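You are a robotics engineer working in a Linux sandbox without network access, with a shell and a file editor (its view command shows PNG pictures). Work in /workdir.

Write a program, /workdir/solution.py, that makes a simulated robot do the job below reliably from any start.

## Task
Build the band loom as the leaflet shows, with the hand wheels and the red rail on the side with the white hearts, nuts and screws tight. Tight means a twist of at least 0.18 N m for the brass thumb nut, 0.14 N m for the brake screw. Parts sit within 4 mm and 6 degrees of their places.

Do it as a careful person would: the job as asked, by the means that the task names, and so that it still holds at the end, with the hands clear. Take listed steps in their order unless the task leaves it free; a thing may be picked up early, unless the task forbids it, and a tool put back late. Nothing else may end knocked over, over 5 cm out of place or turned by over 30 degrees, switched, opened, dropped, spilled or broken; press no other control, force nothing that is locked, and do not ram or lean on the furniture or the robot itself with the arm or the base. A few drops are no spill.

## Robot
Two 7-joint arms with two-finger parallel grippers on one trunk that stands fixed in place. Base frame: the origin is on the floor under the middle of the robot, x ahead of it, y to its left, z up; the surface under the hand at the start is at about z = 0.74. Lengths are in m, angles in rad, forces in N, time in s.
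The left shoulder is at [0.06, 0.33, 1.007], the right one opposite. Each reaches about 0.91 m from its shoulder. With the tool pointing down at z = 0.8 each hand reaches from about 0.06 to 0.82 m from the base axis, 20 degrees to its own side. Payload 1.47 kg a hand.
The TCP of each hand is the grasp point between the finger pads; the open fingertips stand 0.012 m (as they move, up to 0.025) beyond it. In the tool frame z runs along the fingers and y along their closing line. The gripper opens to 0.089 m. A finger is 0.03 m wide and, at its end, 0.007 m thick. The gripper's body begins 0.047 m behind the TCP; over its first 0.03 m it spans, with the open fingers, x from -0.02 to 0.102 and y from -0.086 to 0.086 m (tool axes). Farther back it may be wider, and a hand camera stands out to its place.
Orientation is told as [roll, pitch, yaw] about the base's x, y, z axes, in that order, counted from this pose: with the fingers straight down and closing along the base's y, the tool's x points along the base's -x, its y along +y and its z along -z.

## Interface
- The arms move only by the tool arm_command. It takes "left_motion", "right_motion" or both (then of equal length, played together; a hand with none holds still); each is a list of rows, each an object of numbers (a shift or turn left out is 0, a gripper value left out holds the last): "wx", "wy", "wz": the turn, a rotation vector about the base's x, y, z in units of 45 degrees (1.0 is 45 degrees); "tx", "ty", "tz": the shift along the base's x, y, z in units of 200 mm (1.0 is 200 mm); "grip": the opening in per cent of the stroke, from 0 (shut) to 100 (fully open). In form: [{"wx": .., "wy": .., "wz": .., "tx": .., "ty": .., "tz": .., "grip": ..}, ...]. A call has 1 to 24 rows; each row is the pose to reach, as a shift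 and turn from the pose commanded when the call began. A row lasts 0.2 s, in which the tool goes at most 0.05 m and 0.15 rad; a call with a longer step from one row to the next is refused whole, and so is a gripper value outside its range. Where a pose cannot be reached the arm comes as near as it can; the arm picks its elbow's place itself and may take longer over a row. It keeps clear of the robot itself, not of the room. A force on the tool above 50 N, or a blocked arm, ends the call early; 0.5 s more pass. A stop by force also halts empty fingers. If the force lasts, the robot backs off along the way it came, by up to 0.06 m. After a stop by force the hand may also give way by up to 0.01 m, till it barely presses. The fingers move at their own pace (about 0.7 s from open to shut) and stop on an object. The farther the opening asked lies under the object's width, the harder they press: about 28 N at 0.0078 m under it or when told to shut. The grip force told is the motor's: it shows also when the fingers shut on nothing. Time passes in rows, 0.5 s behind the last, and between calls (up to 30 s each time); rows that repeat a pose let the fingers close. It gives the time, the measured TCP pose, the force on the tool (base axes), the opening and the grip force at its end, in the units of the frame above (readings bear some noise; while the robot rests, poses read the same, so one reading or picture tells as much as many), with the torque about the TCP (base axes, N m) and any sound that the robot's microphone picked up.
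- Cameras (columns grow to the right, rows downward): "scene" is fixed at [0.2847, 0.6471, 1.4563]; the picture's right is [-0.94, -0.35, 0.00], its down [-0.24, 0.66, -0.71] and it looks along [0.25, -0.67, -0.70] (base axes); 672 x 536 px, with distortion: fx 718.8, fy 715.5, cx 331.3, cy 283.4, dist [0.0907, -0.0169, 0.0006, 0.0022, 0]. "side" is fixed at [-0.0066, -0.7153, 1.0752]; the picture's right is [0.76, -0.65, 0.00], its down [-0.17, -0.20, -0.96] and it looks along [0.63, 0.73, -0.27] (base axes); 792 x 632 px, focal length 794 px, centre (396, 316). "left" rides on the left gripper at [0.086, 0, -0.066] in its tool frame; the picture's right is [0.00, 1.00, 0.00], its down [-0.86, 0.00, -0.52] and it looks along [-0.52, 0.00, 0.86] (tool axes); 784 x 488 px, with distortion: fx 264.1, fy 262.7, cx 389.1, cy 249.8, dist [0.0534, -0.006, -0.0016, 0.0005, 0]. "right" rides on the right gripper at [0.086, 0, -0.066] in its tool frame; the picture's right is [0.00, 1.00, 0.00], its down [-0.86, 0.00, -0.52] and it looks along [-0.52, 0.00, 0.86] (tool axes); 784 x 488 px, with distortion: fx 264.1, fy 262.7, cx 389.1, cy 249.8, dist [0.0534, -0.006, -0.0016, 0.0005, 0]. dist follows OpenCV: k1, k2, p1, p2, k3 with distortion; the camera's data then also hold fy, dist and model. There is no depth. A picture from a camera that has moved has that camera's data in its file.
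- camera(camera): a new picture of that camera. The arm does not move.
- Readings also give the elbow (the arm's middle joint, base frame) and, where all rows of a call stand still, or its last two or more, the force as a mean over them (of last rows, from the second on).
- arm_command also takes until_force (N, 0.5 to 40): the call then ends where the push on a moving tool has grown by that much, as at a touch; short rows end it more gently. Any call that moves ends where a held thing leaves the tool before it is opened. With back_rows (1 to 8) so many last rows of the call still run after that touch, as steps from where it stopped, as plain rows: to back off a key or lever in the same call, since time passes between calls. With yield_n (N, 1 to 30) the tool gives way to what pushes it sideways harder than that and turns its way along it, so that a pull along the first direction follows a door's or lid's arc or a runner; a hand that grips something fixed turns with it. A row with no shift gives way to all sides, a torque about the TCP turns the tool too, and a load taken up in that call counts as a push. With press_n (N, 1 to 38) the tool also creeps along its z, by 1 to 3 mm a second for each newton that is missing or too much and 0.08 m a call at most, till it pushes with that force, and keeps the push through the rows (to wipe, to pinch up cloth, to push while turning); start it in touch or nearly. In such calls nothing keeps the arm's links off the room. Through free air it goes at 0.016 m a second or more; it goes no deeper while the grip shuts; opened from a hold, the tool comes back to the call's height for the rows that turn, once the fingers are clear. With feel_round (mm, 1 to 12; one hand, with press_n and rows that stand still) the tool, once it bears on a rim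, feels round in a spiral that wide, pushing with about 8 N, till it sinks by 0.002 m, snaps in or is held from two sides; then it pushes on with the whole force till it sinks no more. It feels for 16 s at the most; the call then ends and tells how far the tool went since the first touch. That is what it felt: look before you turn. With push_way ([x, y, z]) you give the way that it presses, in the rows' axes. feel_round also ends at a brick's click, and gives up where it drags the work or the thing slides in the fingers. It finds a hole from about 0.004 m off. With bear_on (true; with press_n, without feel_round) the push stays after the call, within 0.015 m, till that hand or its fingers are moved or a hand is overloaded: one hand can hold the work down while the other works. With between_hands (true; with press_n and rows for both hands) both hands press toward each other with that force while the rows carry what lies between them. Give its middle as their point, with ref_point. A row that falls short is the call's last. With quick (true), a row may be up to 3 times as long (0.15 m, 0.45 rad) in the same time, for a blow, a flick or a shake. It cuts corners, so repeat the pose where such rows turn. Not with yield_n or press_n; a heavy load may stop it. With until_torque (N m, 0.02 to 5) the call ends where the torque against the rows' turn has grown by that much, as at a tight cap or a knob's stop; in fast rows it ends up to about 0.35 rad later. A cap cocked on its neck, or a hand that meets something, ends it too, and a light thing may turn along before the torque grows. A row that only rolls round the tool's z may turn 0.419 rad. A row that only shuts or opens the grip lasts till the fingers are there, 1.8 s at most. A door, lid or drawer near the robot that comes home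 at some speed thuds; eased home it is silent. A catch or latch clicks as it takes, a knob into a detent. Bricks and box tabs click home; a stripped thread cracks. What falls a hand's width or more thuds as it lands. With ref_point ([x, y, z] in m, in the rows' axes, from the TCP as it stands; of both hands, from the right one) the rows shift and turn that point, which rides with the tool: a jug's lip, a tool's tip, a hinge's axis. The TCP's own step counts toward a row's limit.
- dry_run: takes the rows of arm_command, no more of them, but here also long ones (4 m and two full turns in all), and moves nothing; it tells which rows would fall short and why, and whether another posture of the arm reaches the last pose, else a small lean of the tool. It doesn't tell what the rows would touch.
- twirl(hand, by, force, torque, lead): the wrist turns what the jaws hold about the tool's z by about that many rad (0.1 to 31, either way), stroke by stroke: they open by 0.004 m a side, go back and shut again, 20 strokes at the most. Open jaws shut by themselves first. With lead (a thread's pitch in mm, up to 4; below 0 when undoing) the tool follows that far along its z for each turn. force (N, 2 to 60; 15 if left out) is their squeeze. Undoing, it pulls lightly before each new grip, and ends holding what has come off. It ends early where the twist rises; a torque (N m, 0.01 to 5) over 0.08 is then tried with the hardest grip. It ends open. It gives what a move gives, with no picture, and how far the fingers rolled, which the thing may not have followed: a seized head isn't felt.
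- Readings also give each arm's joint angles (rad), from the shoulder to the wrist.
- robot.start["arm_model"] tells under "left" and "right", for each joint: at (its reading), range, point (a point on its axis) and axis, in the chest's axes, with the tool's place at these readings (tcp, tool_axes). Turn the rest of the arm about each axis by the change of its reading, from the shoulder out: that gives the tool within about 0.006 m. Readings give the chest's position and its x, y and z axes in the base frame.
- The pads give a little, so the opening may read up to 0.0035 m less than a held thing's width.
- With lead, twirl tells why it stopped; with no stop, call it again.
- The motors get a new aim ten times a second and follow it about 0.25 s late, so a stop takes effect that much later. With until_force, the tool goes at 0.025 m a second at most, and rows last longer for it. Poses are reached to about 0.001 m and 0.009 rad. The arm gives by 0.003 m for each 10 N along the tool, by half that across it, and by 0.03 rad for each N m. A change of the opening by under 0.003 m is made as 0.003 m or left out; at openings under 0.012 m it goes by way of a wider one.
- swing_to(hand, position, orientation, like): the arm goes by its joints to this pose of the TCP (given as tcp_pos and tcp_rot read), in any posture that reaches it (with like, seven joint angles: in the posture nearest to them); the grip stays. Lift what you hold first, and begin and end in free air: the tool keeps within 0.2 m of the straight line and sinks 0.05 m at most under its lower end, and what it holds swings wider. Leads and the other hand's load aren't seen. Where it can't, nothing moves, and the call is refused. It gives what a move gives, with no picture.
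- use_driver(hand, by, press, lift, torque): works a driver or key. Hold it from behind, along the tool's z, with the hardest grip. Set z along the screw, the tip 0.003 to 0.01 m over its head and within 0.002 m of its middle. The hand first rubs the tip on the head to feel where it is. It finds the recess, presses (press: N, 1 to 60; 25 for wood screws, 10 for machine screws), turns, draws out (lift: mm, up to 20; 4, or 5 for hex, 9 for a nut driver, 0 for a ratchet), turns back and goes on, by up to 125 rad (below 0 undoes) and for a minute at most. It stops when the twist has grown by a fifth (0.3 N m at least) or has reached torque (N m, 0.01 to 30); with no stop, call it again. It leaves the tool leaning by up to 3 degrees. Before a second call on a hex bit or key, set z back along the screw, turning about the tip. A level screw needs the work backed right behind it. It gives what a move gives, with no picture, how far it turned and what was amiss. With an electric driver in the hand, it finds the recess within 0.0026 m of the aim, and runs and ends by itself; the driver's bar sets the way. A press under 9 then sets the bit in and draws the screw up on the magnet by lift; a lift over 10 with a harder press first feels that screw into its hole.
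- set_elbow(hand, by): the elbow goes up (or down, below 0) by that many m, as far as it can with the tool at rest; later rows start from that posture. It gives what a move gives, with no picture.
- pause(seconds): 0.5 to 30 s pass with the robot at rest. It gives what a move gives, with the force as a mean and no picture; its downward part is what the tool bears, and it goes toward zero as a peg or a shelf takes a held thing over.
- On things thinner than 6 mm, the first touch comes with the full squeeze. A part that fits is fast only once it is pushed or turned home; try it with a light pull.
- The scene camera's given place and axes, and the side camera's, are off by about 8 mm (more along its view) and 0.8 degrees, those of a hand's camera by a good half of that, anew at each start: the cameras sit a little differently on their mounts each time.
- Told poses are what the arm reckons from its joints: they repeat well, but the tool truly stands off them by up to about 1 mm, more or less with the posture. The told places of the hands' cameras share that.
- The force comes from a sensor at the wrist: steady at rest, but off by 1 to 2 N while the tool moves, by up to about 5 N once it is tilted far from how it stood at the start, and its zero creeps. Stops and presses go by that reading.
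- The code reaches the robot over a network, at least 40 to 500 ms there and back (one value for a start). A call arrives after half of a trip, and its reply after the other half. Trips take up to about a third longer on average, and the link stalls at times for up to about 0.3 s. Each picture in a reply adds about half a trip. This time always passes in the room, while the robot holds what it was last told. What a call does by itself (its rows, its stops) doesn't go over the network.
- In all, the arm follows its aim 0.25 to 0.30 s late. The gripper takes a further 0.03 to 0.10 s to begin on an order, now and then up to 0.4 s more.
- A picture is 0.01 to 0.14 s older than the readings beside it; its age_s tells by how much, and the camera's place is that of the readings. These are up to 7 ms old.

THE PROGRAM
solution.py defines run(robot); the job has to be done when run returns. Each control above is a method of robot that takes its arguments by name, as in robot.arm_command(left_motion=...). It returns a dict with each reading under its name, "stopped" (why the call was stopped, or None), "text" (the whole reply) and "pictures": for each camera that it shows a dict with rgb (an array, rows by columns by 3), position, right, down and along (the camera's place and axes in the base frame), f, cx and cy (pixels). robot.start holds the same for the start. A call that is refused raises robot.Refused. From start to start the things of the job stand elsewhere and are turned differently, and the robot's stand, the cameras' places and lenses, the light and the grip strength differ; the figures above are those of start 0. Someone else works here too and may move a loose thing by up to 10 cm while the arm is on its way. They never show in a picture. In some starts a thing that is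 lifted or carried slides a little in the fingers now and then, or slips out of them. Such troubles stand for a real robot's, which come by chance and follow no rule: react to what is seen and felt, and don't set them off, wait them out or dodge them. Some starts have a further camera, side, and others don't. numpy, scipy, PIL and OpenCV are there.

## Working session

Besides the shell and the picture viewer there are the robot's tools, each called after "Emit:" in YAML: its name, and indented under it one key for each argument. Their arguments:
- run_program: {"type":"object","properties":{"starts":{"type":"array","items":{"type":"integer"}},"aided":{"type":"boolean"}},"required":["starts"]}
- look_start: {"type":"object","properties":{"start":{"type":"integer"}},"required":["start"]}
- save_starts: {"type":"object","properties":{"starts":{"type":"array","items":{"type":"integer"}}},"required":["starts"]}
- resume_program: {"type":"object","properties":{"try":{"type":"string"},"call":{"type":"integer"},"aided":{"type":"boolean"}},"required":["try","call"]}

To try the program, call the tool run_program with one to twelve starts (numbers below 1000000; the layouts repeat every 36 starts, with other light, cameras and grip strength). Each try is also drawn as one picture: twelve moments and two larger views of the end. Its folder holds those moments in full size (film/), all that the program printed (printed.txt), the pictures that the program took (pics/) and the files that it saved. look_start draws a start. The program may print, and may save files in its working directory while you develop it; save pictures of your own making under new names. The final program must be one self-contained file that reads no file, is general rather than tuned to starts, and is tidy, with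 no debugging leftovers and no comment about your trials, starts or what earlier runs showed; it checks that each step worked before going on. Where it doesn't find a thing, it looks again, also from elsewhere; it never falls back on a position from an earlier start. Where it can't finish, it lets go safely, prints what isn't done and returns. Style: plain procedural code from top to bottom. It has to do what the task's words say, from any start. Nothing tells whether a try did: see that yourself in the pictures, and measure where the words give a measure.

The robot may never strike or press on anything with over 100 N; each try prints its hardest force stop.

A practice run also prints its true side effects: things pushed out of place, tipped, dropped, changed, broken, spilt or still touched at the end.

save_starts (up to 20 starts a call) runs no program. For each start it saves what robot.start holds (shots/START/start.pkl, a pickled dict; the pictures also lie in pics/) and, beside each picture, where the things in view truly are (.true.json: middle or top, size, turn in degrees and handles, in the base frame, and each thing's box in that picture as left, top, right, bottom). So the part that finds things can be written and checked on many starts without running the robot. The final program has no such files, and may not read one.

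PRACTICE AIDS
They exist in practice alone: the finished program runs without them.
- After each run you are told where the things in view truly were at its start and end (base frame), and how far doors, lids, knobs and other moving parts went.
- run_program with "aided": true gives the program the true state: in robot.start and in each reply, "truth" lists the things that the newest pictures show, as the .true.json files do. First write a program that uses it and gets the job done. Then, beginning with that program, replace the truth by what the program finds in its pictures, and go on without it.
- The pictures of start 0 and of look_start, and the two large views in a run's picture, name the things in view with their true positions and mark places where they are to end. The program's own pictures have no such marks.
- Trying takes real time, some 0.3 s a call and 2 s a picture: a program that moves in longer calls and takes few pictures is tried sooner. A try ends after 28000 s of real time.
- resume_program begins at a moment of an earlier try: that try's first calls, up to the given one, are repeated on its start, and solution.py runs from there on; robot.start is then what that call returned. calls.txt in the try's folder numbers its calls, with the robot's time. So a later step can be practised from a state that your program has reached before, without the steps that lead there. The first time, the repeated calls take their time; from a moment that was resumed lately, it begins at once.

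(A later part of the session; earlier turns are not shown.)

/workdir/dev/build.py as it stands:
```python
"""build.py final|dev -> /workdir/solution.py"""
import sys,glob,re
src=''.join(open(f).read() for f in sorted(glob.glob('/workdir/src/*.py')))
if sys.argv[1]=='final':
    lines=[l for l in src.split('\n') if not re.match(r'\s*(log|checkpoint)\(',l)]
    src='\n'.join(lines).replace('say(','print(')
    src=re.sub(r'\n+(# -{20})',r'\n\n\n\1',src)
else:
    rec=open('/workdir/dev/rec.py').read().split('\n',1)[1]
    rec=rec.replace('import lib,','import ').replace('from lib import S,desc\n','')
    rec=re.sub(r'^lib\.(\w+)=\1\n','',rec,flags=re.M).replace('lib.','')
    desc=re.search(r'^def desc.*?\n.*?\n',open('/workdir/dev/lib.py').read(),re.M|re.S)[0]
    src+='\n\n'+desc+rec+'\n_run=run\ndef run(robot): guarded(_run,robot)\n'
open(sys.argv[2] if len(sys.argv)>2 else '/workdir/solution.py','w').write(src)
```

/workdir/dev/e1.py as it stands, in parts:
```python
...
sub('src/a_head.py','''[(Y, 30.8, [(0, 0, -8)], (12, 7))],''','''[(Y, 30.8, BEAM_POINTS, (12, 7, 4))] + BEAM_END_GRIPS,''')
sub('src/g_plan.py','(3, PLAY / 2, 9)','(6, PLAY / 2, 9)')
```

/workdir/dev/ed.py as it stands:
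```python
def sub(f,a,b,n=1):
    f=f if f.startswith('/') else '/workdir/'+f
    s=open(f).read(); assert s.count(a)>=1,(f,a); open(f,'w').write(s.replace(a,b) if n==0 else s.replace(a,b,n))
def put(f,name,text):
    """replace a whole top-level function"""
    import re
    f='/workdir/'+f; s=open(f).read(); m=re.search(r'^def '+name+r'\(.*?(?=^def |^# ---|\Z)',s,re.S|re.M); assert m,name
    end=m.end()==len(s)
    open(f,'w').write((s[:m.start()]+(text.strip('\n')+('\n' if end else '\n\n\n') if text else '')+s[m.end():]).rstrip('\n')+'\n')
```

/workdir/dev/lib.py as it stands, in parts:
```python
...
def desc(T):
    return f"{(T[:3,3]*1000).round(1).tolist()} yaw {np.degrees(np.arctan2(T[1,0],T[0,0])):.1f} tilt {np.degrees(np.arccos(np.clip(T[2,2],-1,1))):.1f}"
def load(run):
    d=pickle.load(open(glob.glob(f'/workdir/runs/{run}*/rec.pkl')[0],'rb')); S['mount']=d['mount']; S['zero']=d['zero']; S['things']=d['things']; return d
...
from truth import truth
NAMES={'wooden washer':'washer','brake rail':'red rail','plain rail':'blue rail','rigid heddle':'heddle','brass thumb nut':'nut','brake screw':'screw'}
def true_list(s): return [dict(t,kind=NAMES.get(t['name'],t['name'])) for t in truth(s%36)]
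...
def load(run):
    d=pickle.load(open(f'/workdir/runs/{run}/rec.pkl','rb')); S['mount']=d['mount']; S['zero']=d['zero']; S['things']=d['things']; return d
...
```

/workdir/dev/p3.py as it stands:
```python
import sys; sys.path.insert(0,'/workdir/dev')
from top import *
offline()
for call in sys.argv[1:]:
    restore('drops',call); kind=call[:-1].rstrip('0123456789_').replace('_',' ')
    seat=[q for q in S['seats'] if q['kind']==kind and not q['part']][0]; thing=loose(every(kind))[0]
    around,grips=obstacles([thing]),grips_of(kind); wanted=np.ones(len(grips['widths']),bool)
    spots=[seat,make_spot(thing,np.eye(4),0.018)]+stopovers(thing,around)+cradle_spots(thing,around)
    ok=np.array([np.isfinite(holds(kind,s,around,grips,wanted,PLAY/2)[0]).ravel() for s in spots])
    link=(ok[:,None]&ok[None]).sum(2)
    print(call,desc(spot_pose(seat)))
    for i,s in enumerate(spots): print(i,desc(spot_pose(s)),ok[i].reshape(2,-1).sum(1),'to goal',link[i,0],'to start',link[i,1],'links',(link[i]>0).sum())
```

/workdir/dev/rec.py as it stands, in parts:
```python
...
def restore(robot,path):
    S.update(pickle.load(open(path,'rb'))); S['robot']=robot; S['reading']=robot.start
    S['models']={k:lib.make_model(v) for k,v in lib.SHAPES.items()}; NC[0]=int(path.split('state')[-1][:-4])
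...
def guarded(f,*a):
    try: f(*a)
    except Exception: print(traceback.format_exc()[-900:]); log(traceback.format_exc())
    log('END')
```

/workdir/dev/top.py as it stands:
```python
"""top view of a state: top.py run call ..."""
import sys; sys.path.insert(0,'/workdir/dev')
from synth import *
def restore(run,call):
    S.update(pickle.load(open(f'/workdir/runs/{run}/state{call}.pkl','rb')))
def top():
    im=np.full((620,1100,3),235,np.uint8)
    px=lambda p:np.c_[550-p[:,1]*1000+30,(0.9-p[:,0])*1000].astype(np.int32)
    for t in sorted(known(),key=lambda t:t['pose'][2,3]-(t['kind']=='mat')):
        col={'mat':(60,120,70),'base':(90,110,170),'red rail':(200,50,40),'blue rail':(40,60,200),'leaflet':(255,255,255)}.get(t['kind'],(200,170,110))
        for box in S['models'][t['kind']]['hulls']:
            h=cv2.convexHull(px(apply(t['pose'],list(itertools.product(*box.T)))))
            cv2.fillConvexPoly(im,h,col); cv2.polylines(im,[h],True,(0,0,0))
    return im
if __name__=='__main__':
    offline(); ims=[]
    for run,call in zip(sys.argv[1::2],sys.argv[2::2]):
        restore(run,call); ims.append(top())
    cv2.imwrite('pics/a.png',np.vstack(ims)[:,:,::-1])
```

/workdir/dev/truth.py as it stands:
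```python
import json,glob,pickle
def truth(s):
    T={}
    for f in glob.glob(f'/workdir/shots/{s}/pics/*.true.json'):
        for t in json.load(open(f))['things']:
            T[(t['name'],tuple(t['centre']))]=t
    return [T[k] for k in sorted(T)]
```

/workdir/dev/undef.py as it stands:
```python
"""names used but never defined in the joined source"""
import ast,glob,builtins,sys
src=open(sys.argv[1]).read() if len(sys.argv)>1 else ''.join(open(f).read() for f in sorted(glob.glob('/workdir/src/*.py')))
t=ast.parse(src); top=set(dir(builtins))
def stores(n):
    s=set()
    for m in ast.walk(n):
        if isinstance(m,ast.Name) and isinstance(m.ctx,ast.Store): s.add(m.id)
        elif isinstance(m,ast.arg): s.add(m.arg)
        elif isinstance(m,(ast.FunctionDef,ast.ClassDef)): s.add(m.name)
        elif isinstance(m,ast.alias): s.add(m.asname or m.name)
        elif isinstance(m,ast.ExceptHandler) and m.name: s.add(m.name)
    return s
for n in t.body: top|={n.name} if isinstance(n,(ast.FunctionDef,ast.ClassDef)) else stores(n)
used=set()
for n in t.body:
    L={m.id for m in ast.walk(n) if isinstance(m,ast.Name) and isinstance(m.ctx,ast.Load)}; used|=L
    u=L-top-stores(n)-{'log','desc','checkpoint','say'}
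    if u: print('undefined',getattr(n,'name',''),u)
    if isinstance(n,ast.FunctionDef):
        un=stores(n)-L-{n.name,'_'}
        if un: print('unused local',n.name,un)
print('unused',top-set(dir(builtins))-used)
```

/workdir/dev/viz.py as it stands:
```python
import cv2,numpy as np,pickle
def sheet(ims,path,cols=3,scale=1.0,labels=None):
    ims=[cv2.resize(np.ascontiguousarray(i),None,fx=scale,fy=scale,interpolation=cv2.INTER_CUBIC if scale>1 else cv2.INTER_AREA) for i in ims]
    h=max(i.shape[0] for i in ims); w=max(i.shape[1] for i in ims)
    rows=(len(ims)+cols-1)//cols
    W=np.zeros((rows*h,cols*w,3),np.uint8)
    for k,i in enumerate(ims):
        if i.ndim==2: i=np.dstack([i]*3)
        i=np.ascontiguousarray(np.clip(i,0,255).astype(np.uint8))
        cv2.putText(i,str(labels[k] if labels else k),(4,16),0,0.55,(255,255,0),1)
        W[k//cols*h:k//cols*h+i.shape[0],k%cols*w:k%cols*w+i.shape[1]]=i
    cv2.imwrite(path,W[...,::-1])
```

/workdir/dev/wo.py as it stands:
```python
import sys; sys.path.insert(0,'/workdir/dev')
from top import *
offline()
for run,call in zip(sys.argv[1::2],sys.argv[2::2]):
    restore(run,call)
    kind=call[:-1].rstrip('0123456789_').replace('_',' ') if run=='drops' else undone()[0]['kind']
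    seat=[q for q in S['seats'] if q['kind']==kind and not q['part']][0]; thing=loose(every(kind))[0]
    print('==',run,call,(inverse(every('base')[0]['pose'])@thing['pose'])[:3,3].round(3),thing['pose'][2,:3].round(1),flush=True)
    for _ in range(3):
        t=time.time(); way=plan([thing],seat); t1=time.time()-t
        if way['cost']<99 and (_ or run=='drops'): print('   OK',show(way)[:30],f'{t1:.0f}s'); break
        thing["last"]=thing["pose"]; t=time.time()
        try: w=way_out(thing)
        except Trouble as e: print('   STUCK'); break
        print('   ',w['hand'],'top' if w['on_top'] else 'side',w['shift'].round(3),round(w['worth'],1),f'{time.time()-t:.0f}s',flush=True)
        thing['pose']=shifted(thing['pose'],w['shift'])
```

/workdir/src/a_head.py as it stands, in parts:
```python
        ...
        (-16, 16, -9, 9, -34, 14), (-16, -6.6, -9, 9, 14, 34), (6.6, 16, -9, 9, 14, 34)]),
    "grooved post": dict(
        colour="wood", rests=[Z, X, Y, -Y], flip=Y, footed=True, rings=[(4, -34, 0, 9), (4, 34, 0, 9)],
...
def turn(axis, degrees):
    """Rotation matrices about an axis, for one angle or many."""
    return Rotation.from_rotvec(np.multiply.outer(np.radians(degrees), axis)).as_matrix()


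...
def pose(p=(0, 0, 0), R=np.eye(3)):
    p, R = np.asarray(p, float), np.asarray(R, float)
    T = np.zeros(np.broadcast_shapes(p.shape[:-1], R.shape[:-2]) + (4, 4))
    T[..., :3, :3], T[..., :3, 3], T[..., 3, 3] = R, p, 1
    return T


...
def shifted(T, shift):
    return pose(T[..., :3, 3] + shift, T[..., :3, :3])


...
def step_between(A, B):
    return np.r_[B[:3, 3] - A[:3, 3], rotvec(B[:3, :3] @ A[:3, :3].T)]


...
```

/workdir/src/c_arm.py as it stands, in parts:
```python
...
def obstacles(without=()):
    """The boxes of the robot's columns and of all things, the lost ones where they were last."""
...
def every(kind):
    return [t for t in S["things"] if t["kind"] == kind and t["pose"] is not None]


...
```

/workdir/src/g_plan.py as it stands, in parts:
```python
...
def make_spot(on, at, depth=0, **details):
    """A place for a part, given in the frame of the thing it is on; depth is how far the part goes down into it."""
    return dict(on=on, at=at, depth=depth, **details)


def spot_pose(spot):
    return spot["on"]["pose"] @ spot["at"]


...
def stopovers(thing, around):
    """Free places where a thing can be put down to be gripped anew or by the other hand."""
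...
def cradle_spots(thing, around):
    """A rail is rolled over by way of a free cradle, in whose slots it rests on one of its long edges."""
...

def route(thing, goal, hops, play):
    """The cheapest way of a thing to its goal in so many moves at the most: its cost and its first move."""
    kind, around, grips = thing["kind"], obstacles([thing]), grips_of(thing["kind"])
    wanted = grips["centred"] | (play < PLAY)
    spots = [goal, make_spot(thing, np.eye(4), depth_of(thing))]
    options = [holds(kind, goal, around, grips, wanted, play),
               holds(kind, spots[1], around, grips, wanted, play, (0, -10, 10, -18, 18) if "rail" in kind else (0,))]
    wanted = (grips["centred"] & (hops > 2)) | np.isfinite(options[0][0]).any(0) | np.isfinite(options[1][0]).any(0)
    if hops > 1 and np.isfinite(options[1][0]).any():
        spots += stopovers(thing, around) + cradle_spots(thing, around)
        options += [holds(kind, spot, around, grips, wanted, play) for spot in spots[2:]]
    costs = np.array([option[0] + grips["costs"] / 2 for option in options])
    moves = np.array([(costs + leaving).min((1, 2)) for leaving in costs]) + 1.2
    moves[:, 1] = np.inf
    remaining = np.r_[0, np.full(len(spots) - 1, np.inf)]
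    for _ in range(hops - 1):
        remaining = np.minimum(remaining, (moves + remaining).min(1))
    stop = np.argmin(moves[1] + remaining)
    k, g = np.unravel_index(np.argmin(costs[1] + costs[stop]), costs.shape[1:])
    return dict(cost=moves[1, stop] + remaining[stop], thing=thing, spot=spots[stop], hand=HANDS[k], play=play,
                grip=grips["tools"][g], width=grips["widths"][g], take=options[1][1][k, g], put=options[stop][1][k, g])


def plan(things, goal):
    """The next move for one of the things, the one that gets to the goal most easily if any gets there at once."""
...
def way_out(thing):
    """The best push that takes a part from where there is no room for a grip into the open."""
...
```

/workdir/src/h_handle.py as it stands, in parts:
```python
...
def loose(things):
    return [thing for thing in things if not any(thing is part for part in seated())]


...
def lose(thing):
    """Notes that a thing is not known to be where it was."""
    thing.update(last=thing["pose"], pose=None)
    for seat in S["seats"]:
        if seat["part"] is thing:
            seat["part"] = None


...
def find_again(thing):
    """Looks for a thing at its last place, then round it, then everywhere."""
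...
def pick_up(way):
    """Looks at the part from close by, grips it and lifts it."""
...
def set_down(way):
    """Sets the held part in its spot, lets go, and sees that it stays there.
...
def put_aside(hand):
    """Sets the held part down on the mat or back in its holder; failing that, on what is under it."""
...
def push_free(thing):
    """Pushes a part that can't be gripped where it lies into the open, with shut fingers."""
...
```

```bash
cd /workdir && grep -h "have nut\|found again nut" runs/0*/log.txt | sed 's/.*tilt //' | awk '{print int($1/10+0.5)*10}' | sort -n | uniq -c; grep -l "nut .*tilt 1[78]" runs/0*/log.txt; grep -A40 "nut slipped" runs/0*/log.txt | grep "found again nut" | cut -c1-140; ls shots | tr '\n' ' '; python3 - <<'EOF'
import json,glob
for d in sorted(glob.glob('/workdir/shots/*'),key=lambda d:int(d.split('/')[-1])):
    seen={}
    for f in glob.glob(d+'/pics/*.true.json')+glob.glob(d+'/*.true.json'):
        j=json.load(open(f)); j=j if isinstance(j,list) else j.get('things',j)
        for t in j:
            if t.get('tilt',0)>5: seen[(t['name'],tuple(t.get('centre',t.get('middle',[]))))]=t['tilt']
    print(d.split('/')[-1],[(k[0].split()[0][:4]+' '+k[0].split()[-1],round(v)) for k,v in seen.items() if 'leaf' not in k[0]])
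EOF
```

```text
    113 0
      6 10
      2 20
      8 40
      1 50
      1 70
      5 90
      1 110
runs/012_start52/log.txt
runs/012_start45/log.txt-[3109 1461] found again nut [342.6, -54.3, 754.3] yaw -9.9 tilt 4.2 0.52 False
runs/020_start170/log.txt-[2006  888] found again nut [423.2, 127.2, 755.1] yaw 0.0 tilt 0.0 0.61 True loose
runs/021_start193/log.txt-[1887  956] found again nut [253.0, 464.0, 755.4] yaw -5.2 tilt 0.0 0.61 True loose
0 1 10 11 12 13 14 15 16 17 18 19 2 20 21 22 23 24 25 26 27 28 29 3 30 31 32 33 34 35 36 37 4 5 6 7 72 73 8 9 0 [('warp beam', 90), ('clot beam', 90), ('brak screw', 90)]
1 [('notc post', 90), ('warp beam', 90), ('clot beam', 90), ('brak screw', 90)]
2 [('notc post', 90), ('notc post', 90), ('warp beam', 90), ('clot beam', 90), ('brak screw', 90)]
3 [('notc post', 90), ('groo post', 90), ('warp beam', 90), ('clot beam', 90), ('brak screw', 90)]
4 [('warp beam', 90), ('clot beam', 90), ('brak screw', 90)]
5 [('warp beam', 90), ('clot beam', 90), ('bras nut', 40), ('brak screw', 90)]
6 [('groo post', 90), ('warp beam', 90), ('clot beam', 90), ('bras nut', 39), ('brak screw', 90)]
7 [('notc post', 90), ('warp beam', 90), ('clot beam', 90), ('brak screw', 90)]
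8 [('notc post', 90), ('wood washer', 21), ('warp beam', 90), ('clot beam', 90), ('bras nut', 13), ('bras nut', 51), ('brak screw', 90)]
9 [('notc post', 90), ('notc post', 90), ('groo post', 90), ('warp beam', 90), ('clot beam', 90), ('brak screw', 90)]
10 [('warp beam', 90), ('clot beam', 90), ('brak screw', 90)]
11 [('warp beam', 90), ('clot beam', 90), ('brak screw', 90)]
12 [('groo post', 63), ('warp beam', 90), ('clot beam', 90), ('bras nut', 90), ('brak screw', 180)]
13 [('warp beam', 90), ('clot beam', 90), ('brak screw', 90)]
14 [('warp beam', 90), ('clot beam', 90), ('bras nut', 14), ('brak screw', 90)]
15 [('groo post', 90), ('warp beam', 90), ('clot beam', 90), ('bras nut', 36), ('brak screw', 90)]
16 [('groo post', 90), ('warp beam', 90), ('clot beam', 90), ('bras nut', 15), ('brak screw', 90)]
17 [('warp beam', 90), ('clot beam', 90), ('brak screw', 90)]
18 [('groo post', 90), ('warp beam', 90), ('clot beam', 90), ('brak screw', 90)]
19 [('wood washer', 37), ('warp beam', 90), ('clot beam', 90), ('bras nut', 13), ('brak screw', 90)]
20 [('notc post', 90), ('warp beam', 90), ('clot beam', 90), ('brak screw', 90)]
21 [('warp beam', 90), ('clot beam', 90), ('brak screw', 8)]
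22 [('warp beam', 90), ('clot beam', 90), ('brak screw', 90)]
23 [('warp beam', 90), ('clot beam', 90), ('brak screw', 90)]
24 [('wood washer', 33), ('warp beam', 90), ('clot beam', 90), ('brak screw', 90)]
25 [('notc post', 90), ('warp beam', 90), ('clot beam', 90), ('brak screw', 90)]
26 [('notc post', 90), ('wood washer', 31), ('warp beam', 90), ('clot beam', 90), ('brak screw', 90)]
27 [('warp beam', 90), ('clot beam', 90), ('brak screw', 90)]
28 [('warp beam', 90), ('clot beam', 90), ('brak screw', 90)]
29 [('groo post', 90), ('warp beam', 90), ('clot beam', 90), ('brak screw', 90)]
30 [('notc post', 90), ('notc post', 90), ('warp beam', 90), ('clot beam', 90), ('brak screw', 90)]
31 [('warp beam', 90), ('clot beam', 90), ('brak screw', 90)]
32 [('notc post', 90), ('warp beam', 90), ('clot beam', 90), ('brak screw', 90)]
33 [('wood washer', 38), ('groo post', 90), ('warp beam', 90), ('clot beam', 90), ('brak screw', 90)]
34 [('warp beam', 90), ('clot beam', 90), ('brak screw', 90)]
35 [('warp beam', 90), ('clot beam', 90), ('brak screw', 90)]
36 [('warp beam', 90), ('clot beam', 90), ('brak screw', 90)]
37 [('notc post', 90), ('warp beam', 90), ('clot beam', 90), ('brak screw', 90)]
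72 [('warp beam', 90), ('clot beam', 90), ('brak screw', 90)]
73 [('notc post', 90), ('warp beam', 90), ('clot beam', 90), ('brak screw', 90)]
```

```bash
cd /workdir && cat > /tmp/e7.py <<'EOF'
import sys; sys.path.insert(0,'/workdir/dev')
from ed import *
sub('src/g_plan.py','''def route(thing, goal, hops, play):''','''def tipping_spots(thing, spots):
    """A nut on its head is let go just over the mat and nearly on its rim, onto which it then tips."""
    return [make_spot(spot["on"], shifted(spot["at"] @ pose(R=turn(Y, -14)), 5 * MM * Z)) for spot in spots
            if thing["kind"] == "nut" and thing["pose"][2, 2] < -0.9 and spot["at"][2, 0] > 0.99]


def route(thing, goal, hops, play):''')
sub('src/g_plan.py','''        spots += stopovers(thing, around) + cradle_spots(thing, around)
''','''        free = stopovers(thing, around)
        spots += free + cradle_spots(thing, around) + tipping_spots(thing, free)
''')
EOF
python3 /tmp/e7.py; python3 dev/wo.py drops nut1_34 drops nut1_35; python3 dev/p3.py nut1_34 > /dev/null;  grep "nut .*tilt 1[78]" runs/012_start52/log.txt | head -3
```

```text
== drops nut1_34 [-0.195  0.18  -0.017] [ 0.  0. -1.]
   OK 8.6 right stop grip [-11.0, 0. 16s
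== drops nut1_35 [-0.04   0.049  0.007] [ 0.  0. -1.]
    right top [ 0.03 -0.    0.  ] -0.9 2s
    right top [-0.   -0.06  0.  ] 1.7 4s
   OK 11.3 left stop grip [0.0, 0.0, 15s
[ 517  118]   have nut [586.7, 364.1, 748.0] yaw -77.5 tilt 18.7 0.57
```

```bash
cd /workdir && cat > solution.py <<'EOF'
import sys; sys.path.insert(0,'/workdir/dev')
import lib,rec
from lib import *
def bring(t,goal,n):
    for _ in range(n):
        way=plan([t],goal); print('  plan',round(way['cost'],1),desc(spot_pose(way['spot'])))
        if way['cost']>99: return
        try: pick_up(way); set_down(way)
        except Trouble as e: print('  ',e)
        if S['held'][way['hand']]: put_aside(way['hand'])
        if t['pose'] is None: find_again(t)
        print('  now',desc(t['pose']))
        if way['spot'] is goal: return
def main(robot):
    rec.restore(robot,'/workdir/runs/021_start187/state105.pkl')
    for t in every('red rail')+every('nut')[:1]+every('washer')[:1]+loose(every('grooved post'))[:1]+every('screw')[1:]:
        p=t['pose'].copy(); lose(t)
        try:
            w=way_out(t)
            push_free(t); find_again(t); print(t['kind'],desc(p),'asked',w['on_top'],(w['shift']*1000).round(),'->',(step_between(p,t['pose'])*1000).round(),desc(t['pose']))
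        except Trouble as e:
            print(t['kind'],e); t['pose']=p
    t=every('nut')[0]; spots=stopovers(t,obstacles([t]))
    for rep in range(2):
        s=[s for s in spots if s['at'][2,0]>0.99][2+rep]
        bring(t,make_spot(s['on'],shifted(s['at']@pose(R=turn(Y,-60)),0.012*Z)),3)
        bring(t,[s for s in spots if s['at'][2,2]>0.99][0],5)
def run(robot): rec.guarded(main,robot)
EOF
```

```text
(no output)
```

Emit:
resume_program:
  try: "021_start187"
  call: 105
  aided: true

```text
start 187: the program ran to its end; ended at 916 s after 266 calls; force stops 0; side effects: none; picture: runs/024_start187/film.png
truly, at the start (base frame, m): notched post middle [0.747, 0.152, 0.774], turned -100.0 degrees; notched post middle [0.541, 0.429, 0.782], turned 74.0 degrees; notched post middle [0.785, 0.384, 0.749], turned -94.0 degrees; notched post middle [0.714, 0.322, 0.782], turned -141.0 degrees; grooved post middle [0.608, 0.384, 0.782], turned -100.0 degrees; wooden washer middle [0.361, 0.164, 0.752], turned 122.0 degrees; grooved post middle [0.788, 0.423, 0.774], turned -90.0 degrees; wooden washer middle [0.573, 0.337, 0.752], turned -109.0 degrees; warp beam middle [0.562, -0.195, 0.77], turned -90.0 degrees; cloth beam middle [0.562, -0.265, 0.77], turned -90.0 degrees; brake rail middle [0.442, 0.024, 0.757], turned 93.0 degrees; plain rail middle [0.688, -0.066, 0.757], turned -85.0 degrees; rigid heddle middle [0.61, -0.355, 0.796], turned -90.0 degrees; brass thumb nut middle [0.559, 0.231, 0.755], turned 46.0 degrees; brass thumb nut middle [0.617, 0.444, 0.755], turned -79.0 degrees; brake screw middle [0.406, -0.374, 0.761], turned 88.0 degrees
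truly, at the end (base frame, m): notched post middle [0.628, 0.139, 0.79], turned -90.0 degrees; notched post middle [0.628, -0.08, 0.79], turned 90.0 degrees; notched post middle [0.785, 0.384, 0.749], turned -94.0 degrees; notched post middle [0.492, -0.08, 0.79], turned 90.0 degrees; grooved post middle [0.634, 0.38, 0.782], turned -99.0 degrees; wooden washer middle [0.361, 0.164, 0.752], turned 122.0 degrees; grooved post middle [0.788, 0.423, 0.774], turned -90.0 degrees; wooden washer middle [0.557, 0.342, 0.752], turned -109.0 degrees; warp beam middle [0.562, -0.195, 0.77], turned -90.0 degrees; cloth beam middle [0.562, -0.265, 0.77], turned -90.0 degrees; brake rail middle [0.441, 0.08, 0.757], turned 92.0 degrees; plain rail middle [0.688, -0.066, 0.757], turned -85.0 degrees; rigid heddle middle [0.61, -0.355, 0.796], turned -90.0 degrees; brass thumb nut middle [0.391, -0.151, 0.755], turned -75.0 degrees; brass thumb nut middle [0.617, 0.444, 0.755], turned -79.0 degrees; brake screw middle [0.394, -0.377, 0.761], turned -170.0 degrees
red rail [441.4, 23.7, 756.2] yaw 93.2 tilt 0.0 asked False [-3. 60.  0.] -> [ -1.  56.   1.   0.  -0. -15.] [440.5, 80.1, 756.9] yaw 92.4 tilt 0.0
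nut [559.1, 230.5, 754.8] yaw 1.0 tilt 0.0 asked False [-30.  -1.   0.] -> [-27.  -2.  -1.  -0.  -0. -62.] [532.3, 228.9, 754.3] yaw -2.5 tilt 0.0
washer [573.3, 336.8, 751.9] yaw -19.0 tilt 180.0 asked False [-28.  10.   0.] -> [ -17.    5.   -0. 3103. -493.   -0.] [556.6, 342.2, 751.7] yaw 0.9 tilt 0.0
grooved post [608.4, 384.4, 782.2] yaw -99.6 tilt 0.0 asked False [30. -5.  0.] -> [26. -4. -0.  1. -3. 15.] [634.2, 380.1, 781.9] yaw -98.8 tilt 0.2
screw [406.6, -373.5, 761.4] yaw 97.7 tilt 90.0 asked True [-30.  -4.   0.] -> [-14.  -3.   1.   0.   0.  32.] [393.1, -376.7, 761.9] yaw -79.4 tilt 90.0
  plan 7.4 [510.2, 254.7, 761.0] yaw 121.1 tilt 90.0
   the nut needs a second look
  now [510.4, 250.2, 760.9] yaw -179.8 tilt 90.0
  plan 2.4 [390.0, -150.3, 773.0] yaw -90.0 tilt 150.0
   the nut needs a second look
  now [389.6, -157.5, 755.2] yaw -2.8 tilt 180.0
  plan 10.4 [390.2, 284.7, 761.0] yaw 121.1 tilt 90.0
   the nut was not gripped as planned
  now [402.6, -162.5, 755.3] yaw -179.4 tilt 180.0
  plan 11.2 [510.2, 254.7, 761.0] yaw 121.1 tilt 90.0
  now [510.7, 256.6, 761.0] yaw 88.2 tilt 90.0
  plan 6.3 [510.2, 254.7, 755.0] yaw -0.0 tilt 0.0
   the nut was not gripped as planned
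  now [509.5, 256.9, 760.6] yaw -3.3 tilt 90.0
  plan 7.8 [390.2, 284.7, 761.0] yaw 121.1 tilt 90.0
  now [391.3, 284.1, 761.0] yaw -107.7 tilt 90.0
  plan 6.3 [510.2, 254.7, 755.0] yaw -0.0 tilt 0.0
   the nut was not gripped as planned
  now [390.4, 283.9, 760.8] yaw 11.4 tilt 90.0
  plan 2.7 [390.0, -150.3, 773.0] yaw -45.0 tilt 150.0
   the nut needs a second look
  now [394.0, -154.6, 754.9] yaw 179.8 tilt 180.0
  plan 11.7 [510.2, 254.7, 766.0] yaw -90.0 tilt 104.0
   the nut needs a second look
  now [506.6, 254.8, 761.0] yaw -89.9 tilt 90.0
  plan 6.4 [510.2, 254.7, 755.0] yaw -0.0 tilt 0.0
   the nut was not gripped as planned
  now [487.1, 248.5, 754.2] yaw 2.8 tilt 0.0
  plan 1.5 [390.0, -150.3, 755.0] yaw -0.0 tilt 0.0
  now [389.8, -151.6, 755.0] yaw 120.1 tilt 0.0
```

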